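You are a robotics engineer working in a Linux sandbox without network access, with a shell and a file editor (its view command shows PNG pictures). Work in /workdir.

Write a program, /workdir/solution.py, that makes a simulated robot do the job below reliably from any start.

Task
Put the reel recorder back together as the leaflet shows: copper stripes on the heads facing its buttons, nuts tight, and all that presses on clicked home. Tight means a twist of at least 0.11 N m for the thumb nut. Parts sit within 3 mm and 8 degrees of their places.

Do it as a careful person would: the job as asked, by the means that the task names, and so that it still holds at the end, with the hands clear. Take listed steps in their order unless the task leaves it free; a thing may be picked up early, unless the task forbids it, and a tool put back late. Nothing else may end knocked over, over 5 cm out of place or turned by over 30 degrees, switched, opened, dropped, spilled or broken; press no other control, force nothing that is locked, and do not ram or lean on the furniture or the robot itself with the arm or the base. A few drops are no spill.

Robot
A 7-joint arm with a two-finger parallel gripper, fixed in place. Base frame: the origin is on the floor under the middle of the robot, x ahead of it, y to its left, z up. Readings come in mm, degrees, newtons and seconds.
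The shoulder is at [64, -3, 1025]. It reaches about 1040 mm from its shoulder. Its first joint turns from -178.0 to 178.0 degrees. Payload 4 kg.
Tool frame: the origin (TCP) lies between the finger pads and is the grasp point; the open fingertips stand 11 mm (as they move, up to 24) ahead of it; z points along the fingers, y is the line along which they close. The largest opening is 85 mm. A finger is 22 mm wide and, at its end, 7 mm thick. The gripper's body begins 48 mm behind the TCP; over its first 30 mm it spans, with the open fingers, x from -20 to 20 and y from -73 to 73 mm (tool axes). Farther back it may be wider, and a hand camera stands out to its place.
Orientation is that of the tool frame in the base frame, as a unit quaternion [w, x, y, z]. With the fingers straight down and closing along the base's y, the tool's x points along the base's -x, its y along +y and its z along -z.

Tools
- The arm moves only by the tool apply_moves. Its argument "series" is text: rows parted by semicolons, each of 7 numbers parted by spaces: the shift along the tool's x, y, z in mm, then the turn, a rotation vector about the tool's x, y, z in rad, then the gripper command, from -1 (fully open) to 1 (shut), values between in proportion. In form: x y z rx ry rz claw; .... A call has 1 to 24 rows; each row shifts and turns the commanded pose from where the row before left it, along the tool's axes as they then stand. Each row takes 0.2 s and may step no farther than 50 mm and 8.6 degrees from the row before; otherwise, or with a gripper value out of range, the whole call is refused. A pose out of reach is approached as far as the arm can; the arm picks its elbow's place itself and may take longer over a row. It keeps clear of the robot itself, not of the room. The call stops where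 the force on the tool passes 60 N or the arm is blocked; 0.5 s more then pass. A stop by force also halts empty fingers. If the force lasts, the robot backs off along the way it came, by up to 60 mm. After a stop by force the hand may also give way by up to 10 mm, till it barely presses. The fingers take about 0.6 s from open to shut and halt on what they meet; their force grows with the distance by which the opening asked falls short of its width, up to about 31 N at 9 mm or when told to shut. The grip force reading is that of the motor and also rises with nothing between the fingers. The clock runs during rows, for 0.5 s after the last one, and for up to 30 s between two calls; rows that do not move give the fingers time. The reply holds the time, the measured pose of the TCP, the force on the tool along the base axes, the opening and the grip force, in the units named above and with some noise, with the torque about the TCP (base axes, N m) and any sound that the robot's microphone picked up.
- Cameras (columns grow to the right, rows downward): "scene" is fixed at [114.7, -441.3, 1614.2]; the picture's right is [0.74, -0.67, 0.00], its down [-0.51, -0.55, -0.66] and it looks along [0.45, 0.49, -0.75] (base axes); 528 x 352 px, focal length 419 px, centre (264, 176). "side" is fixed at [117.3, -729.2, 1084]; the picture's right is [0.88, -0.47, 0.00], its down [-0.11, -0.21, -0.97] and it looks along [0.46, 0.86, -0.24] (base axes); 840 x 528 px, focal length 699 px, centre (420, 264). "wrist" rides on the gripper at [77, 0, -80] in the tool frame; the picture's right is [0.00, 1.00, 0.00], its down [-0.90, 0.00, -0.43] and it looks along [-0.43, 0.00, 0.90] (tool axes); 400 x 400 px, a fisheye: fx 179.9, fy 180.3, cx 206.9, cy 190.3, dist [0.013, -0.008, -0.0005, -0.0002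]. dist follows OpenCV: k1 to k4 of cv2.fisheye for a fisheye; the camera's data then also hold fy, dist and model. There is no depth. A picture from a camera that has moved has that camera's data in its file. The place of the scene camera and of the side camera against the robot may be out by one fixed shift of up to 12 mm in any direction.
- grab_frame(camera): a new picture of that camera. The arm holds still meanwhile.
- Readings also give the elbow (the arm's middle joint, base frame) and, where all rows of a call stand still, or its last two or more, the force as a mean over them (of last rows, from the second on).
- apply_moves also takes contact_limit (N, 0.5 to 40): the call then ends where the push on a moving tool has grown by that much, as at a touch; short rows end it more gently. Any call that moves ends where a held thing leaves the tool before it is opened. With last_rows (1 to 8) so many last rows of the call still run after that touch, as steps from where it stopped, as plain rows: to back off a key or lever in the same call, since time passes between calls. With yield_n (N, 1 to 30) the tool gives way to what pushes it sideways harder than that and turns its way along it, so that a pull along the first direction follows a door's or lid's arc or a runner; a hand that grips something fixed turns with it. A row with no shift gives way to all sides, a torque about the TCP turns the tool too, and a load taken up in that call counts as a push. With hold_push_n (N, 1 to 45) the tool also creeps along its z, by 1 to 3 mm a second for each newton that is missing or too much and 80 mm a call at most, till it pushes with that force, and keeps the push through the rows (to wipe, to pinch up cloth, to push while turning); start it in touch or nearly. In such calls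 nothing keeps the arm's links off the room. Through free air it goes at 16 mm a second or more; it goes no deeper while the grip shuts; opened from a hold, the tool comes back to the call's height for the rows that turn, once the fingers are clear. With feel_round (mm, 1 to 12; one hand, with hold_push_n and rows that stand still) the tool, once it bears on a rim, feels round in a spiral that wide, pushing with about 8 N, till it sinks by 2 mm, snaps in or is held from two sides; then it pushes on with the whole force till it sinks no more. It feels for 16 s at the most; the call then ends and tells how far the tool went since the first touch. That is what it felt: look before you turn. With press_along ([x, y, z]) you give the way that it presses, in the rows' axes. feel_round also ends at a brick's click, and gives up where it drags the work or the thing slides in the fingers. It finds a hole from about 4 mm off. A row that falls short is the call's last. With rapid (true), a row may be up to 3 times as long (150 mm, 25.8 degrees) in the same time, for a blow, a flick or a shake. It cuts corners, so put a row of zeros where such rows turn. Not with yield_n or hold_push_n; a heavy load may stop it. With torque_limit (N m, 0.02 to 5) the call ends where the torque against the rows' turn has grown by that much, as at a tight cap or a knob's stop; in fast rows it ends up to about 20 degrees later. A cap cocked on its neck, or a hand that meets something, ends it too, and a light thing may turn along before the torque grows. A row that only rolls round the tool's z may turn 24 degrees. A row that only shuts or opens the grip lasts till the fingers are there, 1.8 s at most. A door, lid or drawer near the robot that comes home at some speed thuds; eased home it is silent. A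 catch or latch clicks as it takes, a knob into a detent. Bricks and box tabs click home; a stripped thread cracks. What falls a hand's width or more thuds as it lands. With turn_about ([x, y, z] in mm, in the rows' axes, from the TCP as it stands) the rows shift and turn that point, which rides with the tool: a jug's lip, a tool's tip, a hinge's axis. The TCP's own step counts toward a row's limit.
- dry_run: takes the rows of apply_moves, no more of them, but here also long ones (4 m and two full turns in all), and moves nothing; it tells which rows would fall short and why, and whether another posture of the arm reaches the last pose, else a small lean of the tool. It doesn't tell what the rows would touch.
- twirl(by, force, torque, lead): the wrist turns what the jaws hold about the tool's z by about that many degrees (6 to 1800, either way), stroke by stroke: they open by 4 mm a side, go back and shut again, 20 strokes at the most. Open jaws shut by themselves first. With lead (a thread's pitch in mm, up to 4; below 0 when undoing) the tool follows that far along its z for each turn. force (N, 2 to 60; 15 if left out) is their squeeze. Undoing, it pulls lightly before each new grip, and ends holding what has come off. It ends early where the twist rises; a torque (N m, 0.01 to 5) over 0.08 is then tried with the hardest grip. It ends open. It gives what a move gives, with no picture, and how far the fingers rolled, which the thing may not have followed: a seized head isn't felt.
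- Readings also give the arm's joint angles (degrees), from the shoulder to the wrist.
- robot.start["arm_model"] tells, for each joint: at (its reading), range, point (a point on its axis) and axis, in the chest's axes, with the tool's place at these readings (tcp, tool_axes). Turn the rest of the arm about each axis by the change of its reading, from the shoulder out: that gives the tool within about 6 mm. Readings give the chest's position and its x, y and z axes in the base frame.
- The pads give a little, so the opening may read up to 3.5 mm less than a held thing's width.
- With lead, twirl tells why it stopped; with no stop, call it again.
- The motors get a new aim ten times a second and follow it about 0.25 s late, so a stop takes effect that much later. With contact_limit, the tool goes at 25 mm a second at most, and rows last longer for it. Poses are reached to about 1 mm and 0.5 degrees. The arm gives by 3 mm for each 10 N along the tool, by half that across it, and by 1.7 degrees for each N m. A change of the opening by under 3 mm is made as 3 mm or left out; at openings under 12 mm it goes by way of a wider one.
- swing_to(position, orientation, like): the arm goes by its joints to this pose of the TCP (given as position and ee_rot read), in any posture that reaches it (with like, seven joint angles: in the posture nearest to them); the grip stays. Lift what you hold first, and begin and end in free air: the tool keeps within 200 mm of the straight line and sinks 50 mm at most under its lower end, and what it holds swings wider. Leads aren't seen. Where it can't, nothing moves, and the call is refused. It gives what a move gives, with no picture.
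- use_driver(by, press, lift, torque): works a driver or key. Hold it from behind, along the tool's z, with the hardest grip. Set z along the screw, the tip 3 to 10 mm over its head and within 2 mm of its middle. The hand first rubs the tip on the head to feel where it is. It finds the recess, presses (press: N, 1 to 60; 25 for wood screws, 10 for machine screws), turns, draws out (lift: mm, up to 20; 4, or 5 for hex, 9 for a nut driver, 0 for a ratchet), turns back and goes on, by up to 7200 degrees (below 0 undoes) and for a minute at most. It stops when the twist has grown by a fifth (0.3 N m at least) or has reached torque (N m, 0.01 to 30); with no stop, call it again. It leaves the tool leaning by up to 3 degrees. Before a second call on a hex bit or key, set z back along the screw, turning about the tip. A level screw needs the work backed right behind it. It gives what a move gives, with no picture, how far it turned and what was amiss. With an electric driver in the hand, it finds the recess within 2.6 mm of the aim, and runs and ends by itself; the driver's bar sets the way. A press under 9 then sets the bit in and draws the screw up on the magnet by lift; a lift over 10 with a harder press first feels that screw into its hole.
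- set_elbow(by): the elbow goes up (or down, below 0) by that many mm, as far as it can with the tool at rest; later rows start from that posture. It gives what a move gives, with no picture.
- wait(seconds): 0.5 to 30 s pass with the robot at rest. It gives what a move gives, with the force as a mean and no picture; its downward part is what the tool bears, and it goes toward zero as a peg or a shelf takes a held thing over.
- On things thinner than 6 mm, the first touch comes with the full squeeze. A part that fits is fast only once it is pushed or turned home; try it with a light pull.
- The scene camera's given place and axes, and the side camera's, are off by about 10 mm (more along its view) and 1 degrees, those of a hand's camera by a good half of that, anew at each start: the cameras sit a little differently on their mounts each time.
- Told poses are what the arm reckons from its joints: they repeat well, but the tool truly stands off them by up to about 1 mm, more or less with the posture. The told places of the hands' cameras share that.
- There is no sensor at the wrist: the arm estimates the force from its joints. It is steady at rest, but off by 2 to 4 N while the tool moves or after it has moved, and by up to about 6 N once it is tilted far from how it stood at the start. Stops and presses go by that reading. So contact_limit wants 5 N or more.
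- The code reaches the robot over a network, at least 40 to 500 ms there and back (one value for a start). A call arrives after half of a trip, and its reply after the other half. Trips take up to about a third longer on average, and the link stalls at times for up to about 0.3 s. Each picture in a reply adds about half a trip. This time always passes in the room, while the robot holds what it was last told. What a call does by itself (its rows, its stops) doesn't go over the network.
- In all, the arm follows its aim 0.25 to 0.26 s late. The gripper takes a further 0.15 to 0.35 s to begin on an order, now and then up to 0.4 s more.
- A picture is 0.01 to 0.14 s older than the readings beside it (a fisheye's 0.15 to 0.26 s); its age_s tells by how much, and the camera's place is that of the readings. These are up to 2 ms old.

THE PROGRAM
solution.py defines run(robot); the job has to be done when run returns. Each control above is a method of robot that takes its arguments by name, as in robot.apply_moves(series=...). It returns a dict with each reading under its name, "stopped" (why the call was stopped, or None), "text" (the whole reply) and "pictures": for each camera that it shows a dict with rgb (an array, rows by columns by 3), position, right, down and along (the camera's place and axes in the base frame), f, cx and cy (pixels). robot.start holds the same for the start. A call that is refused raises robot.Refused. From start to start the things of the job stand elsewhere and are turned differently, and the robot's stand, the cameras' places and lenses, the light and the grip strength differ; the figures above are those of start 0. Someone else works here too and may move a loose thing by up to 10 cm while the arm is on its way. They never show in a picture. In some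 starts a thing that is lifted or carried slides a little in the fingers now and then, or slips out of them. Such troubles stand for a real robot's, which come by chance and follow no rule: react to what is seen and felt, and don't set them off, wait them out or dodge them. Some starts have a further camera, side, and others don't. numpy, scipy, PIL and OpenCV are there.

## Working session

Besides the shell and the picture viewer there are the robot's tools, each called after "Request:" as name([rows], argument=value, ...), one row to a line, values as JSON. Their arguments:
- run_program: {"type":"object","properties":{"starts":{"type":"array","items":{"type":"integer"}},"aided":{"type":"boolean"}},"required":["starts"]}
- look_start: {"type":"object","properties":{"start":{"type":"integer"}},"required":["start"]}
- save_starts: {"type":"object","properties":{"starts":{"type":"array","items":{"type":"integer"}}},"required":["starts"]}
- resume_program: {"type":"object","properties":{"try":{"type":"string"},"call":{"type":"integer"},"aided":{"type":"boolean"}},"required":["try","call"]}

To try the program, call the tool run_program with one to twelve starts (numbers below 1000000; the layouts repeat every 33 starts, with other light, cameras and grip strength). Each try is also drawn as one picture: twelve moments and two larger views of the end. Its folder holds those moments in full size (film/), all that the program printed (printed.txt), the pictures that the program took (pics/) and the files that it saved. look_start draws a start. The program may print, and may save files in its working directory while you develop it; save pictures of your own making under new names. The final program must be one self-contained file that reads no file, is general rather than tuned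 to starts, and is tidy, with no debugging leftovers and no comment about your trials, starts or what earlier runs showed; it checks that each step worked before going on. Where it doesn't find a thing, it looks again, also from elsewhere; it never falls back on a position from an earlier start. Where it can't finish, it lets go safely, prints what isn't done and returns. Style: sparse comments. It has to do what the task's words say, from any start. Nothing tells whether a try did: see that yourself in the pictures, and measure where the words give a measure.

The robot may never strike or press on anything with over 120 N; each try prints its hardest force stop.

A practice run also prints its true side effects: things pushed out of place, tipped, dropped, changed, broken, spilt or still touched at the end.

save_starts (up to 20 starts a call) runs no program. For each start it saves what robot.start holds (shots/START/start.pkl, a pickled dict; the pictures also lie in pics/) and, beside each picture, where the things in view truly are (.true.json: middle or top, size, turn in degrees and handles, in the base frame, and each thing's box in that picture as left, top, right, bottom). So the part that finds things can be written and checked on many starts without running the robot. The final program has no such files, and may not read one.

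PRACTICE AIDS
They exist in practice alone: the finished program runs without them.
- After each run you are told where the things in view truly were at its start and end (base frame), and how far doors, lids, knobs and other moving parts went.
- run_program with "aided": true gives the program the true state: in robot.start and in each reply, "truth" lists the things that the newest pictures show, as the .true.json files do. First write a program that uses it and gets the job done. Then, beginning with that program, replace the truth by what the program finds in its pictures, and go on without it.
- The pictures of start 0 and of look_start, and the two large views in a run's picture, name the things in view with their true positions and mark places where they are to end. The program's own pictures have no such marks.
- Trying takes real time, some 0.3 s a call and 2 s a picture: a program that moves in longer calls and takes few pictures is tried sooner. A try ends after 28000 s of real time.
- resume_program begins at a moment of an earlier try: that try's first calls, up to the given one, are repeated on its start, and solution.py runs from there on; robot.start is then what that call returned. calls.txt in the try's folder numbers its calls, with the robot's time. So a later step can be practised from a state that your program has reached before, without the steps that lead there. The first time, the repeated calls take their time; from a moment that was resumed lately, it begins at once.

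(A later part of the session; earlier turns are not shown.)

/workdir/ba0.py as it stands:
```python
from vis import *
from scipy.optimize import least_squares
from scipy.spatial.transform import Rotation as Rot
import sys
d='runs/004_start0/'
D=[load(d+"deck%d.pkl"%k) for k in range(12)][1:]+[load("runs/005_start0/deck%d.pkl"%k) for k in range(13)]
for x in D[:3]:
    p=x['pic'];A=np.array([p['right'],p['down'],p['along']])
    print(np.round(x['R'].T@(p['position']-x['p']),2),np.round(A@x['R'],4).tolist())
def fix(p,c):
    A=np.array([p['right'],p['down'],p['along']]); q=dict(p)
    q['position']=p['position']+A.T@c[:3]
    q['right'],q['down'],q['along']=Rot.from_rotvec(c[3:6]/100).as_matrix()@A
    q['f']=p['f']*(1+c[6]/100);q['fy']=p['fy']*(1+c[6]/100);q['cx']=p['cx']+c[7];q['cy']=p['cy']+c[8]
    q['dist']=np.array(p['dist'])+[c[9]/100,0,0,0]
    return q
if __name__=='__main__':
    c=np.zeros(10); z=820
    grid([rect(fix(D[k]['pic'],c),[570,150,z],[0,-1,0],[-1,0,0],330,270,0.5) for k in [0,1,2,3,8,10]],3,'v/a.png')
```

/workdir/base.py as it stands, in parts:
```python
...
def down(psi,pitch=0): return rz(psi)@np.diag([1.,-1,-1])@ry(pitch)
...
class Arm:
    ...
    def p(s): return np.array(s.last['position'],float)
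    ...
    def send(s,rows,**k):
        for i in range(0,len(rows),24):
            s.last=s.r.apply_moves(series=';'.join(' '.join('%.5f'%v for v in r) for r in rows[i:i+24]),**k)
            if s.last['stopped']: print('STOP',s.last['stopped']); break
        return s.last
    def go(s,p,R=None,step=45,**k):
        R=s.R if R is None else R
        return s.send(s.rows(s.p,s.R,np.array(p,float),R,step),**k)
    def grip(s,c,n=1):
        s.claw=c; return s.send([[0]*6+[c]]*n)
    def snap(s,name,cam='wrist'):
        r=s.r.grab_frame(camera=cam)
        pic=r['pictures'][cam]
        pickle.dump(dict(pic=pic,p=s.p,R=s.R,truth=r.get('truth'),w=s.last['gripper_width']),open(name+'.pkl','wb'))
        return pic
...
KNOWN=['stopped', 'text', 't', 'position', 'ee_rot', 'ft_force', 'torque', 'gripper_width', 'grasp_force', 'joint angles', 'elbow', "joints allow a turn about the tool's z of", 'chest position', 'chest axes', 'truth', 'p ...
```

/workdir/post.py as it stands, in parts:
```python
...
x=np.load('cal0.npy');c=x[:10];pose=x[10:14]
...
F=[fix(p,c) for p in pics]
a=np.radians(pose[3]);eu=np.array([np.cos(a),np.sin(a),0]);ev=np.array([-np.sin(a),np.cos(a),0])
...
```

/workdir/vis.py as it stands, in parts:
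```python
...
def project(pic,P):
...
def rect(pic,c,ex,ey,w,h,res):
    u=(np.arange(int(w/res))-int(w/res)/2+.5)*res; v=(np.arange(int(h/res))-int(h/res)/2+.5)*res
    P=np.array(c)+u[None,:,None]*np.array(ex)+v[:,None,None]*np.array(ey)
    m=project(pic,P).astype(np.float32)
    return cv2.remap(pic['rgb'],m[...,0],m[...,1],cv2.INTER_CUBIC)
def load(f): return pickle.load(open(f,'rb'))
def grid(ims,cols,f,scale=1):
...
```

View /workdir/v/a.png

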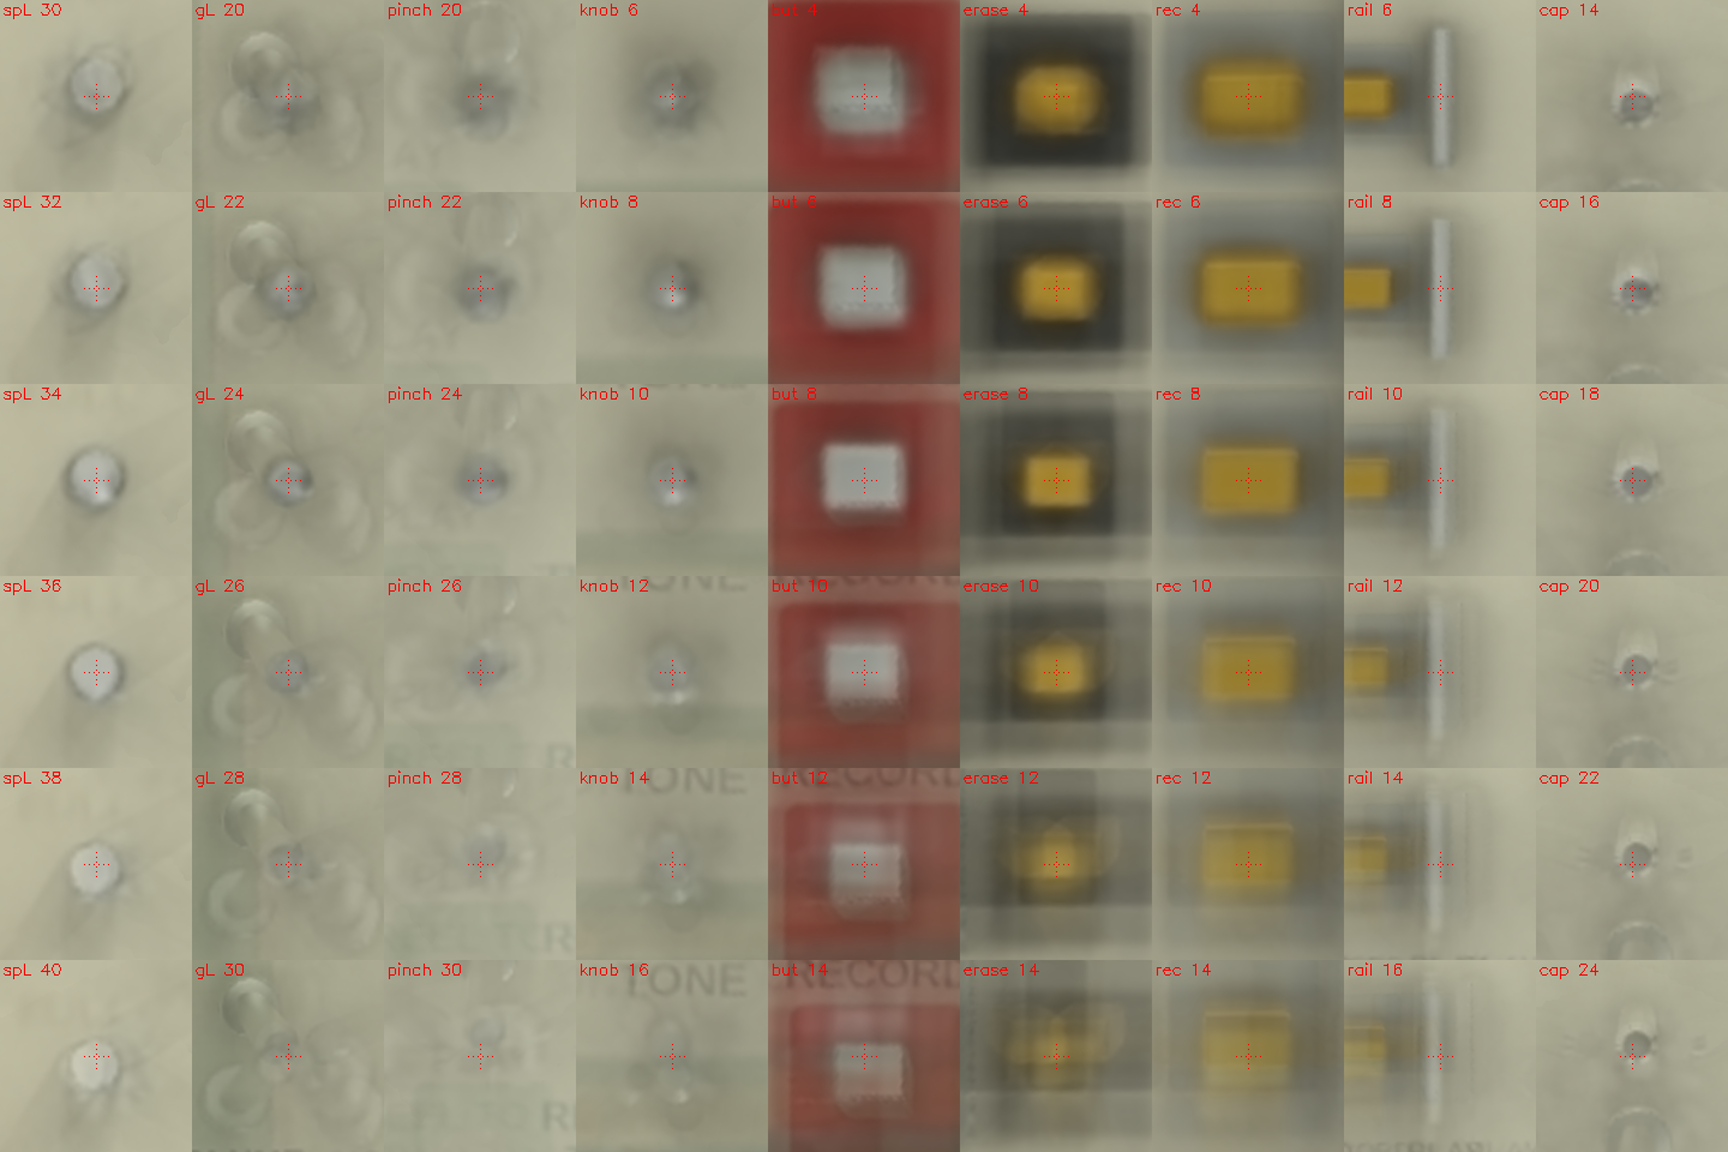

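```bash
cd /workdir
cat > pp.py <<'E'
from post import *
P=[load('runs/004_start0/part%d.pkl'%k) for k in range(15)]
print(sorted({t['name'] for p in P for t in p['truth']}))
G=[fix(p['pic'],c) for p in P]
def crop(f,x,y,z,w=50,res=.125):
    im=rect(f,[x,y,z],[0,-1,0],[-1,0,0],w,w,res); n=im.shape[0]
    for k in range(-5,6):
        j=int(n/2+k*10/res)
        if 0<=j<n: im[j,::6]=(255,0,255); im[::6,j]=(255,0,255)
    return im
ims=[crop(F[-10],395,220,769),crop(F[9],395,220,769),crop(G[12],425,-145,761),crop(G[12],460,-215,761),crop(G[11],484,-271,761),crop(G[5],500,650,770,100,.25),crop(G[7],635,405,773,140,.35),crop(G[8],635,-105,773,140,.35)]
grid(ims,4,'v/a.png',1.1)
E
python3 pp.py
```

```text
['control knob', 'empty tape reel', 'erase head', 'full tape reel', 'guide roller', 'pinch roller', 'reel keeper', 'reel recorder deck', 'reel table', 'thumb nut']
```

View /workdir/v/a.png

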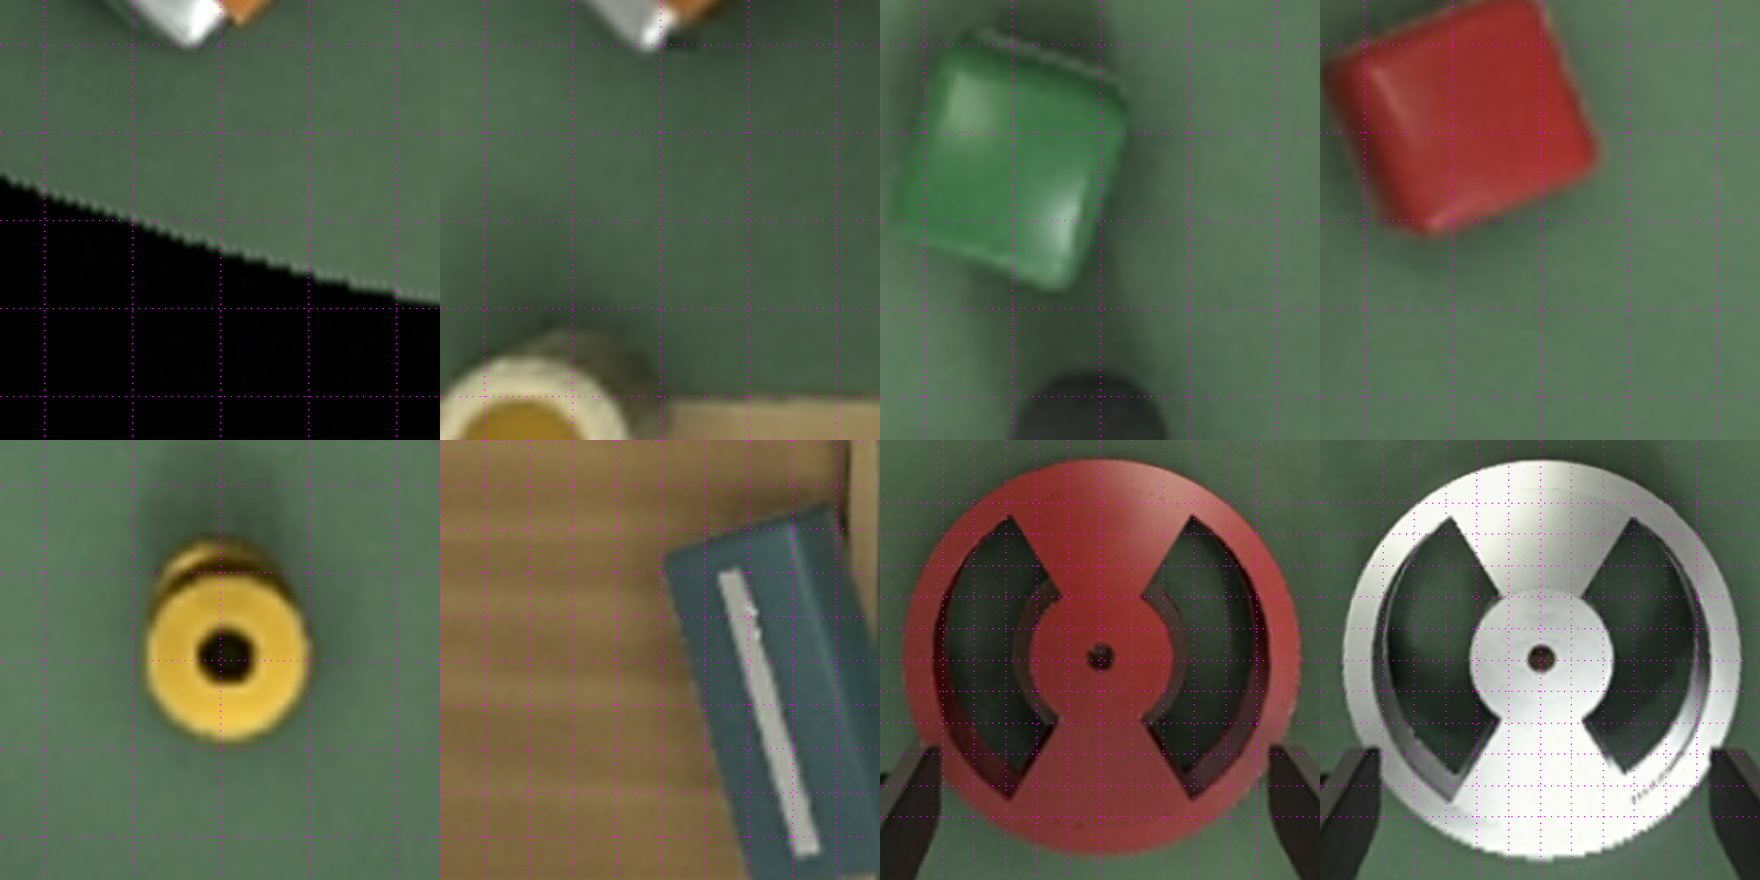

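```bash
cd /workdir; cat > e4.py <<'E'
def claw(w): return 1-w/42.5
def run(robot):
    a=Arm(robot)
    a.go([450,200,1000],down(20))
    S=np.array([117.3,-729.2,1084])+np.array([.457,.856,-.242])*330
    for psi,w in [(61.9,85),(61.9,35),(61.9,20),(-28.1,20)]:
        a.claw=claw(w); a.go(S+[0,0,-70],down(psi)); a.grip(a.claw,2); a.snap('grip%d_%d'%(psi,w),'side')
    def show(name,x,y,psi,w,pitch=0,z=749):
        a.claw=claw(w+14)
        a.go([a.p[0],a.p[1],930]); a.go([x,y,930],down(psi,pitch)); a.go([x,y,800],down(psi,pitch)); a.grip(a.claw); a.snap(name+'_pre')
        a.go([x,y,z+26],down(psi,pitch),step=10); a.grip(1); a.show(name)
        p,R=a.p,a.R
        a.go([x,y,930]); a.grip(1); a.snap(name+'_hand')
        S=np.array([117.3,-729.2,1084])+np.array([.457,.856,-.242])*230
        a.go([400,-200,1000],down(-60))
        a.go(S,down(61.9)); a.grip(1); a.snap(name+'_s0','side')
        a.go(S+[30,40,0],down(-118.1,60)); a.grip(1); a.snap(name+'_s1','side'); a.show(name)
        a.go([400,-200,1000],down(-60)); a.go([x,y,930],R); a.go(p+[0,0,20],R); a.go(p+[0,0,.5],R,step=5); a.grip(claw(w+14)); a.go([x,y,930])
    show('green',431.2,-135,-17.4,23)
    show('rec',427,222,135,24)
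    show('nut',416,8,160,22)
    show('keeper',392,-143,-20,20)
    show('knob',365,237,170,24)
    show('guide',484,-271,0,18)
E
cat base.py e4.py > solution.py
```

```text
(no output)
```

Request:
run_program(starts=[0], aided=true)

```text
start 0: the program ran to its end; ended at 297 s after 157 calls; force stops 1, the hardest at 82 N; side effects: none; picture: runs/006_start0/film.png
truly, at the start (base frame, mm): reel recorder deck middle [570.0, 150.0, 804.0], turned -90.0 degrees; reel table middle [613.0, 591.0, 754.0], turned -72.0 degrees; full tape reel middle [635.0, 405.0, 767.0], turned -90.0 degrees; guide roller middle [351.0, 495.0, 748.0], turned 88.0 degrees; reel table middle [728.0, -272.0, 752.0], turned 59.0 degrees; empty tape reel middle [635.0, -105.0, 767.0], turned -90.0 degrees; guide roller middle [484.0, -271.0, 755.0], turned 7.0 degrees; pinch roller middle [353.0, -21.0, 751.0], turned 109.0 degrees; reel keeper middle [532.0, 543.0, 759.0], turned -143.0 degrees; control knob middle [350.0, 594.0, 753.0], turned 0.0 degrees; reel keeper middle [392.0, -143.0, 759.0], turned -166.0 degrees; control knob middle [365.0, 237.0, 757.0], turned -92.0 degrees; thumb nut middle [436.0, 542.0, 755.0], turned 73.0 degrees; thumb nut middle [529.0, -319.0, 751.0], turned -166.0 degrees; thumb nut middle [416.0, 8.0, 755.0], turned 37.0 degrees; erase head middle [346.0, 399.0, 754.0], turned 166.0 degrees
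truly, at the end (base frame, mm): reel recorder deck middle [570.0, 150.0, 804.0], turned -90.0 degrees; reel table middle [613.0, 591.0, 754.0], turned -72.0 degrees; full tape reel middle [635.0, 405.0, 767.0], turned -90.0 degrees; guide roller middle [351.0, 495.0, 748.0], turned 88.0 degrees; reel table middle [728.0, -272.0, 752.0], turned 59.0 degrees; empty tape reel middle [635.0, -105.0, 767.0], turned -90.0 degrees; guide roller middle [484.0, -270.0, 755.0], turned 8.0 degrees; pinch roller middle [353.0, -21.0, 751.0], turned 109.0 degrees; reel keeper middle [532.0, 543.0, 759.0], turned -143.0 degrees; control knob middle [350.0, 594.0, 753.0], turned 0.0 degrees; reel keeper middle [392.0, -143.0, 759.0], turned -167.0 degrees; control knob middle [397.0, 190.0, 757.0], turned -94.0 degrees; thumb nut middle [436.0, 542.0, 755.0], turned 73.0 degrees; thumb nut middle [529.0, -319.0, 751.0], turned -166.0 degrees; thumb nut middle [416.0, 8.0, 755.0], turned 38.0 degrees; erase head middle [346.0, 399.0, 754.0], turned 167.0 degrees
green t 32.0 p [430.9, -134.9, 774.4] F [1.3, -1.1, 0.0] T [-0.04, 0.03, -0.12] w 23.2 g 30.3 stop None [('mean force', [1.21, -1.11, -0.13])]
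green t 49.0 p [252.7, -492.5, 1028.7] F [0.2, -3.3, -1.1] T [0.0, 0.05, -0.1] w 23.2 g 30.3 stop None [('mean force', [0.17, -3.35, -1.09])]
STOP stopped in row 4: the force on the tool passed its limit at 82 N (the readings are from after the stop); the commanded pose is now the measured one
rec t 71.3 p [426.6, 224.5, 803.4] F [1.3, 0.7, -2.2] T [-0.2, 0.14, 0.04] w 0.0 g 23.3 stop None [('mean force', [0.14, 0.92, -0.88]), ('stops so far', '1, the hardest at 82 N')]
rec t 92.0 p [253.0, -492.5, 1029.1] F [-0.8, -2.5, -0.7] T [0.04, -0.05, -0.05] w 0.0 g 23.5 stop None [('mean force', [-0.79, -2.31, -0.68]), ('stops so far', '1, the hardest at 82 N')]
nut t 124.7 p [416.0, 7.7, 774.6] F [1.7, -0.7, 0.1] T [0.14, 0.19, 0.0] w 21.6 g 30.3 stop None [('mean force', [1.74, -0.62, 0.21]), ('stops so far', '1, the hardest at 82 N')]
nut t 144.3 p [252.5, -492.7, 1028.5] F [-0.5, -4.5, -0.5] T [0.25, 0.13, -0.16] w 21.6 g 31.2 stop None [('mean force', [-0.54, -4.57, -0.55]), ('stops so far', '1, the hardest at 82 N')]
keeper t 170.7 p [391.7, -143.3, 775.0] F [0.6, -1.0, -0.2] T [0.01, 0.04, 0.12] w 17.6 g 31.2 stop None [('mean force', [0.8, -1.39, -0.58]), ('stops so far', '1, the hardest at 82 N')]
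keeper t 186.5 p [252.7, -492.5, 1028.7] F [0.9, -4.1, -1.9] T [0.05, 0.15, -0.37] w 17.6 g 31.1 stop None [('mean force', [0.96, -4.04, -2.05]), ('stops so far', '1, the hardest at 82 N')]
knob t 210.9 p [365.1, 236.6, 774.1] F [1.7, -0.5, -0.4] T [0.07, 0.19, 0.04] w 0.0 g 25.4 stop None [('mean force', [1.68, -0.49, -0.36]), ('stops so far', '1, the hardest at 82 N')]
knob t 234.7 p [252.8, -492.4, 1027.8] F [-0.1, -2.3, -1.5] T [-0.02, 0.04, -0.17] w 0.0 g 25.5 stop None [('mean force', [0.02, -2.34, -1.47]), ('stops so far', '1, the hardest at 82 N')]
guide t 262.9 p [483.4, -271.2, 775.2] F [-1.2, -0.2, 0.5] T [0.01, -0.32, 0.01] w 17.6 g 31.1 stop None [('mean force', [-1.41, -0.23, 0.28]), ('stops so far', '1, the hardest at 82 N')]
guide t 284.5 p [253.5, -492.5, 1028.6] F [1.2, -3.0, -2.4] T [0.02, 0.36, -0.11] w 17.6 g 30.2 stop None [('mean force', [1.21, -3.06, -2.29]), ('stops so far', '1, the hardest at 82 N')]
```

```bash
cd /workdir; python3 -c "
from vis import *
d='runs/006_start0/'
ims=[]
for n in ['grip61_85','grip61_35','grip61_20','grip-28_20']:
    x=load(d+n+'.pkl');R=x['R'];f=x['pic']
    e=R[:,1] if '61' in n else R[:,0]
    im=rect(f,x['p']-R[:,2]*50,e,R[:,2],240,200,.5)
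    for k in range(-120,121,20):
        j=min(479,240+2*k); im[::5,j]=(255,0,255)
    for k in range(-140,50,20):
        j=200+2*(k+50); im[j,::5]=(255,0,255); cv2.putText(im,str(k),(0,j),0,.4,(255,0,0))
    ims.append(im)
grid(ims,4,'v/a.png')
ims=[]
for n in ['green','nut','keeper','guide']:
  for s in ['_s0','_s1','_hand']:
    x=load(d+n+s+'.pkl');f=x['pic'];q=project(f,x['p']+x['R'][:,2]*16).astype(int);h=70 if s!='_hand' else 35
    ims.append(cv2.resize(f['rgb'][q[1]-h:q[1]+h,q[0]-h:q[0]+h],(300,300),interpolation=cv2.INTER_CUBIC))
grid(ims,6,'v/b.png')
"
```

```text
(no output)
```

View /workdir/v/a.png

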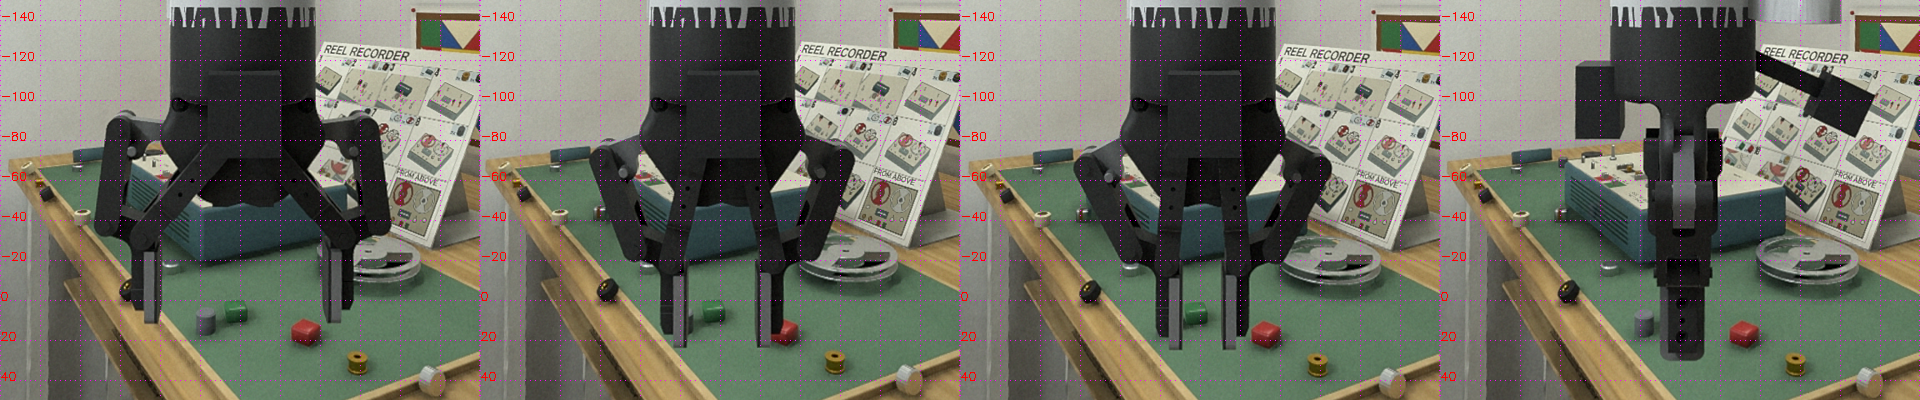

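View /workdir/v/b.png

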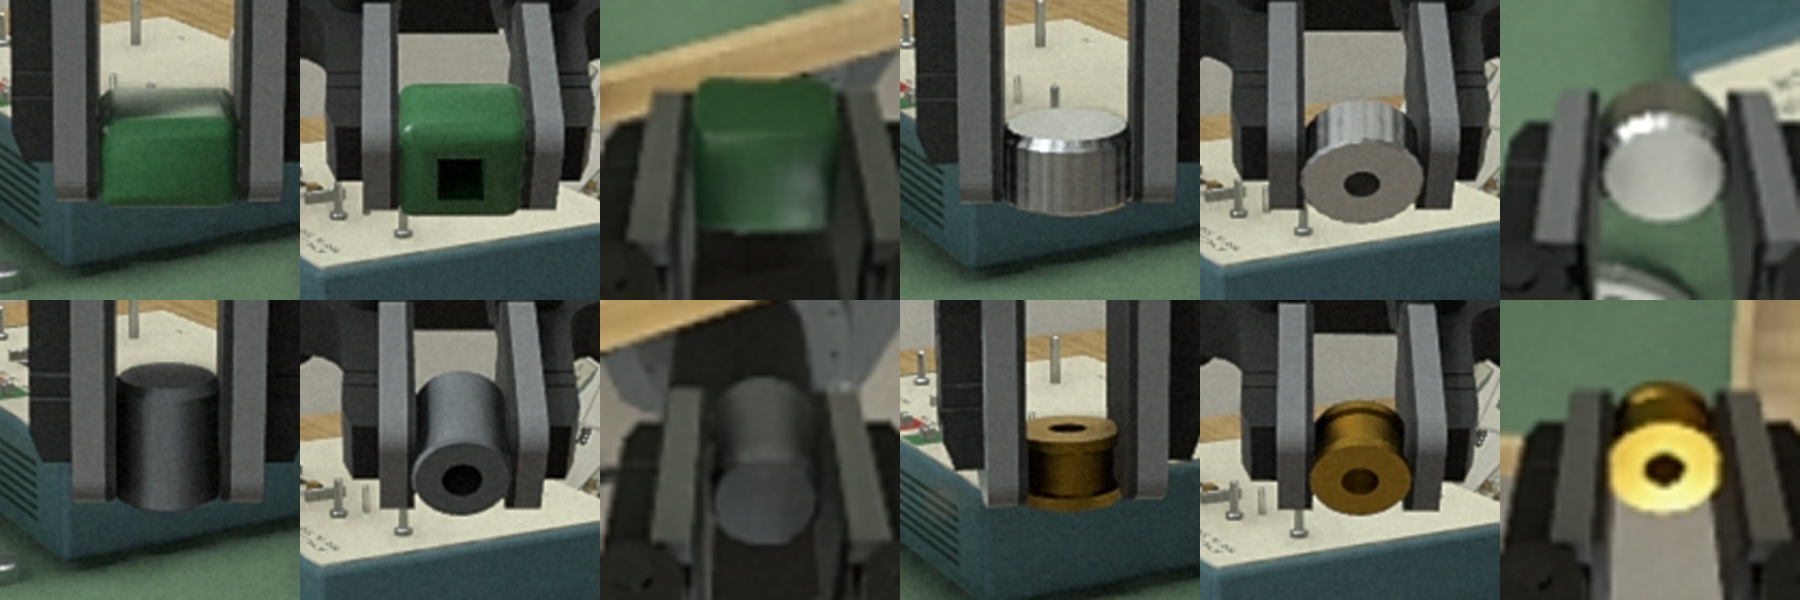

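```bash
cd /workdir
cat > e5.py <<'E'
def claw(w): return 1-w/42.5
def W(u,v,h):
    t=np.radians(-90.12); return np.array([570.94+u*np.cos(t)-v*np.sin(t),149.53+u*np.sin(t)+v*np.cos(t),824+h])
def sh(a,tag):
    l=a.last; print(tag,'h %.1f'%(l['position'][2]-824-25.6),l['position'][:2],'F',l['ft_force'],'Tz',l['torque'][2],'w',l['gripper_width'],(l['stopped'] or '')[:200],[ (k,v) for k,v in l.items() if k not in KNOWN+['mean force','stops so far']] or '')
def exact(a,p,R):
    a.go(p,R); a.go(p,R)
def pick(a,x,y,psi,w,z=749):
    a.claw=claw(w+14)
    a.go([a.p[0],a.p[1],930]); a.go([x,y,930],down(psi+90)); a.go([x,y,800],down(psi+90))
    exact(a,[x,y,z+25.6],down(psi+90)); a.grip(1); sh(a,'g1'); a.grip(claw(w+14)); a.go([x,y,800]);a.go([x,y,800],down(psi))
    exact(a,[x,y,z+25.6],down(psi)); a.grip(1); sh(a,'g2'); a.go([x,y,930])
def over(a,u,v,h,psi=0):
    a.go(W(u,v,100),down(psi)); exact(a,W(u,v,h+25.6),down(psi))
def run(robot):
    a=Arm(robot)
    a.go([450,200,1000],down(20))
    pick(a,484,-271,0,18)
    over(a,115,-43,28)
    for du,dv in [(0,0),(.8,0),(1.5,0),(2.2,0),(0,1.5),(0,-1.5),(-1.5,0),(0,0)]:
        exact(a,W(115+du,-43+dv,28+25.6),down(0))
        a.send([[0,0,3,0,0,0,1]]*10,contact_limit=6); sh(a,(du,dv))
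        if a.p[2]<824+25.6+10 and (du,dv)==(0,0): a.snap('roller')
        last=a.p
        a.go(a.p*[1,1,0]+[0,0,824+25.6+28])
    a.go(last+[0,0,.3],step=5); a.grip(claw(30)); a.go(a.p+[0,0,60])
    pick(a,416,8,70,22)
    over(a,115,-43,28)
    a.send([[0,0,3,0,0,0,1]]*10,contact_limit=6); sh(a,'nut'); a.snap('nut')
    for i in range(4):
        a.last=robot.twirl(by=360,force=15,torque=0.14,lead=1.0); sh(a,'twirl'); a.snap('tw%d'%i)
    print(a.last['text'])
    a.go(a.p+[0,0,60]); a.claw=claw(40)
    pick(a,431.2,-135,-17.4,24)
    for psi in [0,90]:
        over(a,26,-99,11,psi)
        a.send([[0,0,2,0,0,0,1]]*10,contact_limit=6); sh(a,'cap')
        for i in range(5):
            a.send([[0,0,1,0,0,0,1]]*2+[[0]*6+[1]]*2); sh(a,'push')
        a.go(a.p+[0,0,30]); sh(a,'up')
    a.grip(-1)
E
cat base.py e5.py > solution.py
```

```text
(no output)
```

Request:
run_program(starts=[0], aided=true)

```text
start 0: the program ran to its end; ended at 163 s after 115 calls; force stops 2, the hardest at 77 N; side effects: none; picture: runs/007_start0/film.png
truly, at the start (base frame, mm): reel recorder deck middle [570.0, 150.0, 804.0], turned -90.0 degrees; reel table middle [613.0, 591.0, 754.0], turned -72.0 degrees; full tape reel middle [635.0, 405.0, 767.0], turned -90.0 degrees; guide roller middle [351.0, 495.0, 748.0], turned 88.0 degrees; reel table middle [728.0, -272.0, 752.0], turned 59.0 degrees; empty tape reel middle [635.0, -105.0, 767.0], turned -90.0 degrees; guide roller middle [484.0, -271.0, 755.0], turned 7.0 degrees; pinch roller middle [353.0, -21.0, 751.0], turned 109.0 degrees; reel keeper middle [532.0, 543.0, 759.0], turned -143.0 degrees; control knob middle [350.0, 594.0, 753.0], turned 0.0 degrees; reel keeper middle [392.0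, -143.0, 759.0], turned -166.0 degrees; control knob middle [365.0, 237.0, 757.0], turned -92.0 degrees; thumb nut middle [436.0, 542.0, 755.0], turned 73.0 degrees; thumb nut middle [529.0, -319.0, 751.0], turned -166.0 degrees; thumb nut middle [416.0, 8.0, 755.0], turned 37.0 degrees; erase head middle [346.0, 399.0, 754.0], turned 166.0 degrees
truly, at the end (base frame, mm): reel recorder deck middle [570.0, 150.0, 804.0], turned -90.0 degrees; reel table middle [613.0, 591.0, 754.0], turned -72.0 degrees; full tape reel middle [635.0, 405.0, 767.0], turned -90.0 degrees; guide roller middle [351.0, 495.0, 748.0], turned 88.0 degrees; reel table middle [728.0, -272.0, 752.0], turned 59.0 degrees; empty tape reel middle [635.0, -105.0, 767.0], turned -90.0 degrees; guide roller middle [527.0, 34.0, 834.0], turned 24.0 degrees; pinch roller middle [353.0, -21.0, 751.0], turned 109.0 degrees; reel keeper middle [532.0, 543.0, 759.0], turned -143.0 degrees; control knob middle [350.0, 594.0, 753.0], turned 0.0 degrees; reel keeper middle [392.0, -143.0, 759.0], turned -166.0 degrees; control knob middle [365.0, 237.0, 757.0], turned -92.0 degrees; thumb nut middle [436.0, 542.0, 755.0], turned 73.0 degrees; thumb nut middle [529.0, -319.0, 751.0], turned -166.0 degrees; thumb nut middle [416.0, 7.0, 755.0], turned 37.0 degrees; erase head middle [346.0, 399.0, 753.0], turned 167.0 degrees
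fingers rolled', 0.0), ('strokes', 0)]
t: 109.4
position: [527.6, 34.8, 873.4]
ee_rot: [-0.001, 1.0, -0.001, -0.001]
ft_force: [2.7, 0.0, -1.2]
mean force: [2.75, 0.02, -1.48]
torque: [-0.12, 0.3, 0.12]
gripper_width: 0.0
grasp_force: 25.1
joint angles: [16.3, 32.9, 18.6, 97.1, -12.7, 52.2, 7.3]
elbow: [282.1, 59.2, 1377.0]
chest position: [-0.1, -0.1, 1024.7]
chest axes: [[1.0, 0.0, 0.0], [0.0, 1.0, 0.0], [0.0, 0.0, 1.0]]
stops so far: 2, the hardest at 77 N
fingers rolled: 0.0
strokes: 0
stopped: the jaws are shut, and hold nothing
g1 h -75.2 [431.0, -134.9] F [1.7, 0.2, -0.5] Tz 0.07 w 22.8  
g2 h -75.0 [431.4, -135.2] F [1.0, 1.4, -1.2] Tz 0.08 w 22.8  
STOP stopped in row 4: the force on the tool changed by as much as was asked; the commanded pose now lies on the row's line, as far along as the tool got
cap h 7.6 [472.7, 123.5] F [1.9, -0.9, 0.5] Tz -0.05 w 22.8 stopped in row 4: the force on the tool changed by as much as was asked; the commanded pose now lies on the row's line, as far along as the tool got [('stopped in row 4', "the force on the tool changed by as much as was asked; the commanded pose now lies on the row's line, as far along as the tool got")]
push h 7.6 [472.9, 123.4] F [1.3, -1.3, 4.3] Tz -0.05 w 22.8  
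push h 7.6 [473.2, 123.5] F [1.3, -2.4, 8.3] Tz -0.02 w 22.8  
push h 7.7 [473.5, 123.4] F [1.1, -1.8, 11.9] Tz -0.02 w 22.8  
push h 7.7 [474.0, 123.4] F [0.6, -2.0, 15.8] Tz 0.01 w 22.8  
push h 7.8 [474.2, 123.6] F [-0.6, -2.1, 20.4] Tz -0.03 w 22.8  
up h 27.3 [472.5, 123.2] F [1.1, 0.2, 0.1] Tz 0.02 w 22.8  
STOP stopped in row 7: the force on the tool changed by as much as was asked; the commanded pose now lies on the row's line, as far along as the tool got
cap h 1.3 [471.7, 123.8] F [0.2, -0.7, 0.2] Tz 0.1 w 22.8 stopped in row 7: the force on the tool changed by as much as was asked; the commanded pose now lies on the row's line, as far along as the tool got [('stopped in row 7', "the force on the tool changed by as much as was asked; the commanded pose now lies on the row's line, as far along as the tool got")]
push h 1.3 [472.1, 123.9] F [-0.4, -0.8, 3.7] Tz 0.09 w 22.8  
push h 1.2 [472.0, 123.8] F [-0.6, -0.1, 7.4] Tz 0.08 w 22.8  
push h 1.1 [472.0, 123.8] F [-1.7, -0.4, 11.5] Tz 0.08 w 22.8  
push h 1.1 [472.0, 123.8] F [-2.7, -0.8, 15.6] Tz 0.08 w 22.8  
push h 0.2 [471.8, 124.2] F [-4.1, -0.5, 17.7] Tz 0.05 w 23.2  [('heard', 'snap')]
up h 21.2 [471.8, 123.0] F [0.2, -1.7, -1.7] Tz -0.05 w 23.2  [('heard', 'pop')]
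```

```bash
cd /workdir; cut -c1-130 runs/007_start0/printed.txt | head -34
```

```text
g1 h -75.4 [483.5, -271.0] F [0.5, -0.9, -0.7] Tz 0.08 w 17.6  
g2 h -75.0 [483.2, -270.2] F [0.7, -0.4, -0.5] Tz 0.01 w 17.6  
STOP stopped in row 10: the force on the tool changed by as much as was asked; the commanded pose now lies on the row's line, as f
(0, 0) h 3.7 [527.5, 34.9] F [3.4, -0.4, -0.9] Tz 0.09 w 17.6 stopped in row 10: the force on the tool changed by as much as was a
STOP stopped in row 10: the force on the tool changed by as much as was asked; the commanded pose now lies on the row's line, as f
(0.8, 0) h 3.6 [527.6, 34.3] F [1.2, 0.3, 1.0] Tz -0.05 w 17.6 stopped in row 10: the force on the tool changed by as much as was 
STOP stopped in row 3: the force on the tool changed by as much as was asked; the commanded pose now lies on the row's line, as fa
(1.5, 0) h 24.7 [527.3, 32.9] F [1.3, 1.0, -0.4] Tz -0.04 w 17.6 stopped in row 3: the force on the tool changed by as much as was
STOP stopped in row 4: the force on the tool changed by as much as was asked; the commanded pose now lies on the row's line, as fa
(2.2, 0) h 24.6 [527.4, 32.8] F [1.9, 0.9, -1.9] Tz -0.06 w 16.8 stopped in row 4: the force on the tool changed by as much as was
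STOP stopped in row 10: the force on the tool changed by as much as was asked; the commanded pose now lies on the row's line, as f
(0, 1.5) h 3.3 [528.6, 34.5] F [1.4, 0.2, 0.9] Tz -0.02 w 16.8 stopped in row 10: the force on the tool changed by as much as was 
STOP stopped in row 4: the force on the tool changed by as much as was asked; the commanded pose now lies on the row's line, as fa
(0, -1.5) h 24.3 [526.4, 34.4] F [0.2, -0.1, 0.3] Tz -0.05 w 16.8 stopped in row 4: the force on the tool changed by as much as wa
STOP stopped in row 3: the force on the tool changed by as much as was asked; the commanded pose now lies on the row's line, as fa
(-1.5, 0) h 24.0 [527.6, 36.3] F [1.1, -0.8, -0.4] Tz 0.04 w 16.8 stopped in row 3: the force on the tool changed by as much as wa
STOP stopped in row 10: the force on the tool changed by as much as was asked; the commanded pose now lies on the row's line, as f
(0, 0) h 3.1 [527.7, 34.0] F [1.5, 0.7, 0.9] Tz -0.06 w 16.8 stopped in row 10: the force on the tool changed by as much as was as
g1 h -74.8 [416.3, 7.2] F [0.9, -0.5, -1.2] Tz 0.05 w 21.6  
STOP stopped in row 1: the force on the tool passed its limit at 77 N (the readings are from after the stop); the commanded pose i
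STOP stopped in row 1: the force on the tool passed its limit at 74 N (the readings are from after the stop); the commanded pose i
g2 h -46.1 [420.5, 9.8] F [1.9, 0.2, -0.7] Tz 0.05 w 0.0  
STOP stopped in row 4: the force on the tool changed by as much as was asked; the commanded pose now lies on the row's line, as fa
nut h 23.8 [527.7, 34.8] F [2.8, -0.1, -1.1] Tz 0.11 w 0.0 stopped in row 4: the force on the tool changed by as much as was asked
twirl h 23.8 [527.6, 34.8] F [2.7, -0.1, -1.5] Tz 0.12 w 0.0 the jaws are shut, and hold nothing [('fingers rolled', 0.0), ('strok
twirl h 23.8 [527.6, 34.8] F [2.6, 0.1, -1.6] Tz 0.12 w 0.0 the jaws are shut, and hold nothing [('fingers rolled', 0.0), ('stroke
twirl h 23.8 [527.6, 34.8] F [2.8, 0.2, -1.6] Tz 0.12 w 0.0 the jaws are shut, and hold nothing [('fingers rolled', 0.0), ('stroke
twirl h 23.8 [527.6, 34.8] F [2.7, 0.0, -1.2] Tz 0.12 w 0.0 the jaws are shut, and hold nothing [('fingers rolled', 0.0), ('stroke
t: 109.4
position: [527.6, 34.8, 873.4]
ee_rot: [-0.001, 1.0, -0.001, -0.001]
ft_force: [2.7, 0.0, -1.2]
mean force: [2.75, 0.02, -1.48]
torque: [-0.12, 0.3, 0.12]
```

```bash
cd /workdir
grep -n "" runs/007_start0/calls.txt | sed -n 48,58p
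cat > e6.py <<'E'
def claw(w): return 1-w/42.5
def W(u,v,h):
    t=np.radians(-90.12); return np.array([570.94+u*np.cos(t)-v*np.sin(t),149.53+u*np.sin(t)+v*np.cos(t),824+h])
def sh(a,tag):
    l=a.last; print(tag,'h %.1f'%(l['position'][2]-824-25.6),l['position'][:2],'F',l['ft_force'],'Tz',l['torque'][2],'w',l['gripper_width'],(l['stopped'] or '')[:140].replace('the force on the tool changed by as much as was asked; the commanded pose now lies on the row\'s line, as far along as the tool got','C'),[ (k,v) for k,v in l.items() if k not in KNOWN+['mean force','stops so far'] and 'stopped' not in k] or '')
def exact(a,p,R):
    a.go(p,R); a.go(p,R)
def pick(a,x,y,psi,w,z=749,two=True,extra=14):
    a.claw=claw(w+extra)
    a.go([a.p[0],a.p[1],890]); a.go([x,y,890],down(psi+90*two)); a.go([x,y,z+50],down(psi+90*two))
    if two:
        exact(a,[x,y,z+25.6],down(psi+90)); a.grip(1); sh(a,'g1'); a.grip(claw(w+extra)); a.go([x,y,z+50]);a.go([x,y,z+50],down(psi))
    exact(a,[x,y,z+25.6],down(psi)); a.grip(1); sh(a,'g2'); a.go([x,y,z+70]); a.go([x*.9,y*.9,910])
def over(a,u,v,h,psi=0):
    a.go(W(u,v,80),down(psi)); exact(a,W(u,v,h+25.6),down(psi))
def lower(a,d,tag):
    a.send([[0,0,1.5,0,0,0,a.claw]]*int(d/1.5),contact_limit=6); sh(a,tag)
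def run(robot):
    a=Arm(robot)
    a.go([450,200,1000],down(20))
    pick(a,484,-271,0,18)
    over(a,115,-43,28); lower(a,30,'roller')
    a.grip(claw(30)); a.go(a.p+[0,0,60])
    pick(a,436,542,0,22)
    over(a,115,-43,28); lower(a,30,'nut'); a.snap('nut')
    for i in range(5):
        a.last=robot.twirl(by=360,force=15,torque=0.14,lead=1.0); sh(a,'twirl'); a.snap('tw%d'%i)
        if a.last['stopped']: break
    a.claw=claw(34); a.go(a.p+[0,0,60])
    # reel table
    R=down(47,20); c=np.array([613,591,754.]); a.claw=claw(62)
    a.go([500,450,900],R); a.go(c-R[:,2]*60,R); a.snap('tab'); exact(a,c-R[:,2]*21,R); a.grip(1); sh(a,'tab'); a.go(a.p+[-10,-10,40])
    c=np.array([480,420,754.5]);a.go(c-R[:,2]*21+[0,0,30]); a.go(c-R[:,2]*21,step=5); a.grip(claw(62)); a.go(a.p+[0,0,60])
    pick(a,480,420,0,46,z=747.5)
    over(a,-70,45,38); lower(a,45,'table'); a.grip(claw(60)); a.go(a.p+[0,0,60])
    pick(a,635.6,405,0,56,z=759,two=False,extra=10); a.snap('reel')
    over(a,-70,45,38); lower(a,45,'reel'); a.grip(claw(66)); a.go(a.p+[0,0,60]); a.snap('reel2')
    pick(a,392,-143,-20,20,two=False)
    over(a,-70,45,38); lower(a,45,'keeper')
    for i in range(10):
        a.send([[0,0,1,0,0,0,1]]*2+[[0]*6+[1]]*2); sh(a,'push')
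        if 'heard' in a.last: break
    a.grip(claw(34)); a.go(a.p+[0,0,60]); a.snap('end')
E
sed -i "s/print('STOP',s.last\['stopped'\]); break/break/" base.py
cat base.py e6.py > solution.py
```

```text
48:48 63.3 s apply_moves
49:49 66.1 s apply_moves
50:50 66.3 s grab_frame
51:51 67.3 s apply_moves
52:52 69.2 s apply_moves
53:53 70.5 s apply_moves
54:54 71.7 s apply_moves
55:55 73.0 s apply_moves
56:56 77.7 s apply_moves
57:57 79.0 s apply_moves
58:58 79.9 s apply_moves
```

Request:
run_program(starts=[0], aided=true)

```text
start 0: the program ran to its end; ended at 333 s after 125 calls; force stops 0; side effects: none; picture: runs/008_start0/film.png
truly, at the start (base frame, mm): reel recorder deck middle [570.0, 150.0, 804.0], turned -90.0 degrees; reel table middle [613.0, 591.0, 754.0], turned -72.0 degrees; full tape reel middle [635.0, 405.0, 767.0], turned -90.0 degrees; guide roller middle [351.0, 495.0, 748.0], turned 88.0 degrees; reel table middle [728.0, -272.0, 752.0], turned 59.0 degrees; empty tape reel middle [635.0, -105.0, 767.0], turned -90.0 degrees; guide roller middle [484.0, -271.0, 755.0], turned 7.0 degrees; pinch roller middle [353.0, -21.0, 751.0], turned 109.0 degrees; reel keeper middle [532.0, 543.0, 759.0], turned -143.0 degrees; control knob middle [350.0, 594.0, 753.0], turned 0.0 degrees; reel keeper middle [392.0, -143.0, 759.0], turned -166.0 degrees; control knob middle [365.0, 237.0, 757.0], turned -92.0 degrees; thumb nut middle [436.0, 542.0, 755.0], turned 73.0 degrees; thumb nut middle [529.0, -319.0, 751.0], turned -166.0 degrees; thumb nut middle [416.0, 8.0, 755.0], turned 37.0 degrees; erase head middle [346.0, 399.0, 754.0], turned 166.0 degrees
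truly, at the end (base frame, mm): reel recorder deck middle [570.0, 150.0, 804.0], turned -90.0 degrees; reel table middle [615.0, 220.0, 829.0], turned -71.0 degrees; full tape reel middle [615.0, 220.0, 840.0], turned -90.0 degrees; guide roller middle [351.0, 495.0, 748.0], turned 88.0 degrees; reel table middle [728.0, -272.0, 752.0], turned 58.0 degrees; empty tape reel middle [635.0, -105.0, 767.0], turned -90.0 degrees; guide roller middle [499.0, 45.0, 830.0], turned 143.0 degrees; pinch roller middle [353.0, -21.0, 751.0], turned 109.0 degrees; reel keeper middle [532.0, 543.0, 759.0], turned -143.0 degrees; control knob middle [350.0, 594.0, 753.0], turned 0.0 degrees; reel keeper middle [616.0, 220.0, 858.0], turned -146.0 degrees; control knob middle [365.0, 237.0, 757.0], turned -92.0 degrees; thumb nut middle [527.0, 35.0, 848.0], turned 72.0 degrees; thumb nut middle [529.0, -319.0, 751.0], turned -166.0 degrees; thumb nut middle [416.0, 8.0, 755.0], turned 37.0 degrees; erase head middle [345.0, 399.0, 753.0], turned 167.0 degrees
 asked; the commanded pose now lies on the row's line, as far along as the  
g1 h -75.7 [435.9, 541.8] F [1.1, 0.6, 0.4] Tz -0.07 w 21.6  
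g2 h -75.6 [436.7, 541.2] F [0.4, -0.7, -1.2] Tz 0.03 w 21.6  
nut h 24.2 [527.8, 35.1] F [0.7, 0.8, -0.7] Tz 0.06 w 21.6 stopped in row 6: the force on the tool changed by as much as was asked; the commanded pose now lies on the row's line, as far along as the  
twirl h 22.9 [529.3, 34.4] F [1.6, -0.9, -1.6] Tz 0.01 w 32.4  [('fingers rolled', 360.0), ('strokes', 3)]
twirl h 21.6 [528.4, 34.5] F [2.0, 0.8, -0.9] Tz -0.11 w 32.4  [('fingers rolled', 360.0), ('strokes', 3)]
twirl h 20.6 [527.9, 34.5] F [2.0, 0.0, -1.9] Tz 0.1 w 32.4  [('fingers rolled', 360.0), ('strokes', 3)]
twirl h 20.2 [527.7, 34.9] F [1.6, 0.3, -1.4] Tz 0.01 w 32.4  [('fingers rolled', 360.0), ('strokes', 3)]
twirl h 19.0 [528.3, 34.5] F [2.1, -0.1, -0.8] Tz -0.13 w 32.4  [('fingers rolled', 360.0), ('strokes', 3)]
tab h -75.6 [607.7, 585.1] F [1.9, 1.0, 1.8] Tz -0.17 w 45.6  
g1 h -75.5 [480.2, 419.9] F [2.5, 0.0, -2.3] Tz 0.0 w 46.0  
g2 h -76.6 [480.3, 419.7] F [0.2, -1.0, -2.0] Tz -0.12 w 44.0  
table h -1.7 [615.8, 219.8] F [0.3, -1.3, -1.4] Tz 0.0 w 44.0 stopped in row 6: the force on the tool changed by as much as was asked; the commanded pose now lies on the row's line, as far along as the  
g2 h -64.1 [636.3, 405.0] F [-0.4, -1.0, -1.2] Tz -0.08 w 58.0  
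reel h 8.8 [616.4, 220.1] F [2.3, 0.1, 1.2] Tz -0.09 w 58.0 stopped in row 23: the force on the tool changed by as much as was asked; the commanded pose now lies on the row's line, as far along as the 
g2 h -75.0 [391.1, -143.4] F [3.0, -0.3, -0.7] Tz -0.04 w 17.6  
keeper h 34.9 [615.0, 219.8] F [-0.3, -0.4, -2.4] Tz 0.04 w 17.6 stopped in row 6: the force on the tool changed by as much as was asked; the commanded pose now lies on the row's line, as far along as the  
push h 35.0 [615.1, 219.9] F [-1.7, 0.0, 1.0] Tz 0.11 w 17.6  
push h 34.9 [615.0, 219.9] F [-2.9, -0.3, 3.8] Tz 0.11 w 17.6  
push h 34.5 [614.7, 219.8] F [-3.3, -0.3, 2.6] Tz 0.1 w 18.4  
push h 28.1 [614.8, 219.7] F [-2.2, 1.9, -0.9] Tz 0.05 w 19.6  
push h 26.9 [614.6, 219.5] F [-2.6, 1.7, 0.1] Tz 0.05 w 19.6  
push h 24.3 [614.8, 219.8] F [-2.7, 1.8, -0.9] Tz 0.22 w 19.6  
push h 23.8 [614.9, 219.6] F [-3.4, 1.9, 2.0] Tz 0.12 w 19.6  
push h 23.7 [614.9, 219.6] F [-4.0, 1.8, 4.1] Tz 0.12 w 19.6  
push h 23.7 [615.0, 219.6] F [-4.7, 1.4, 6.9] Tz 0.12 w 19.6  
push h 23.6 [615.0, 219.6] F [-5.8, 0.9, 9.8] Tz 0.12 w 19.6
```

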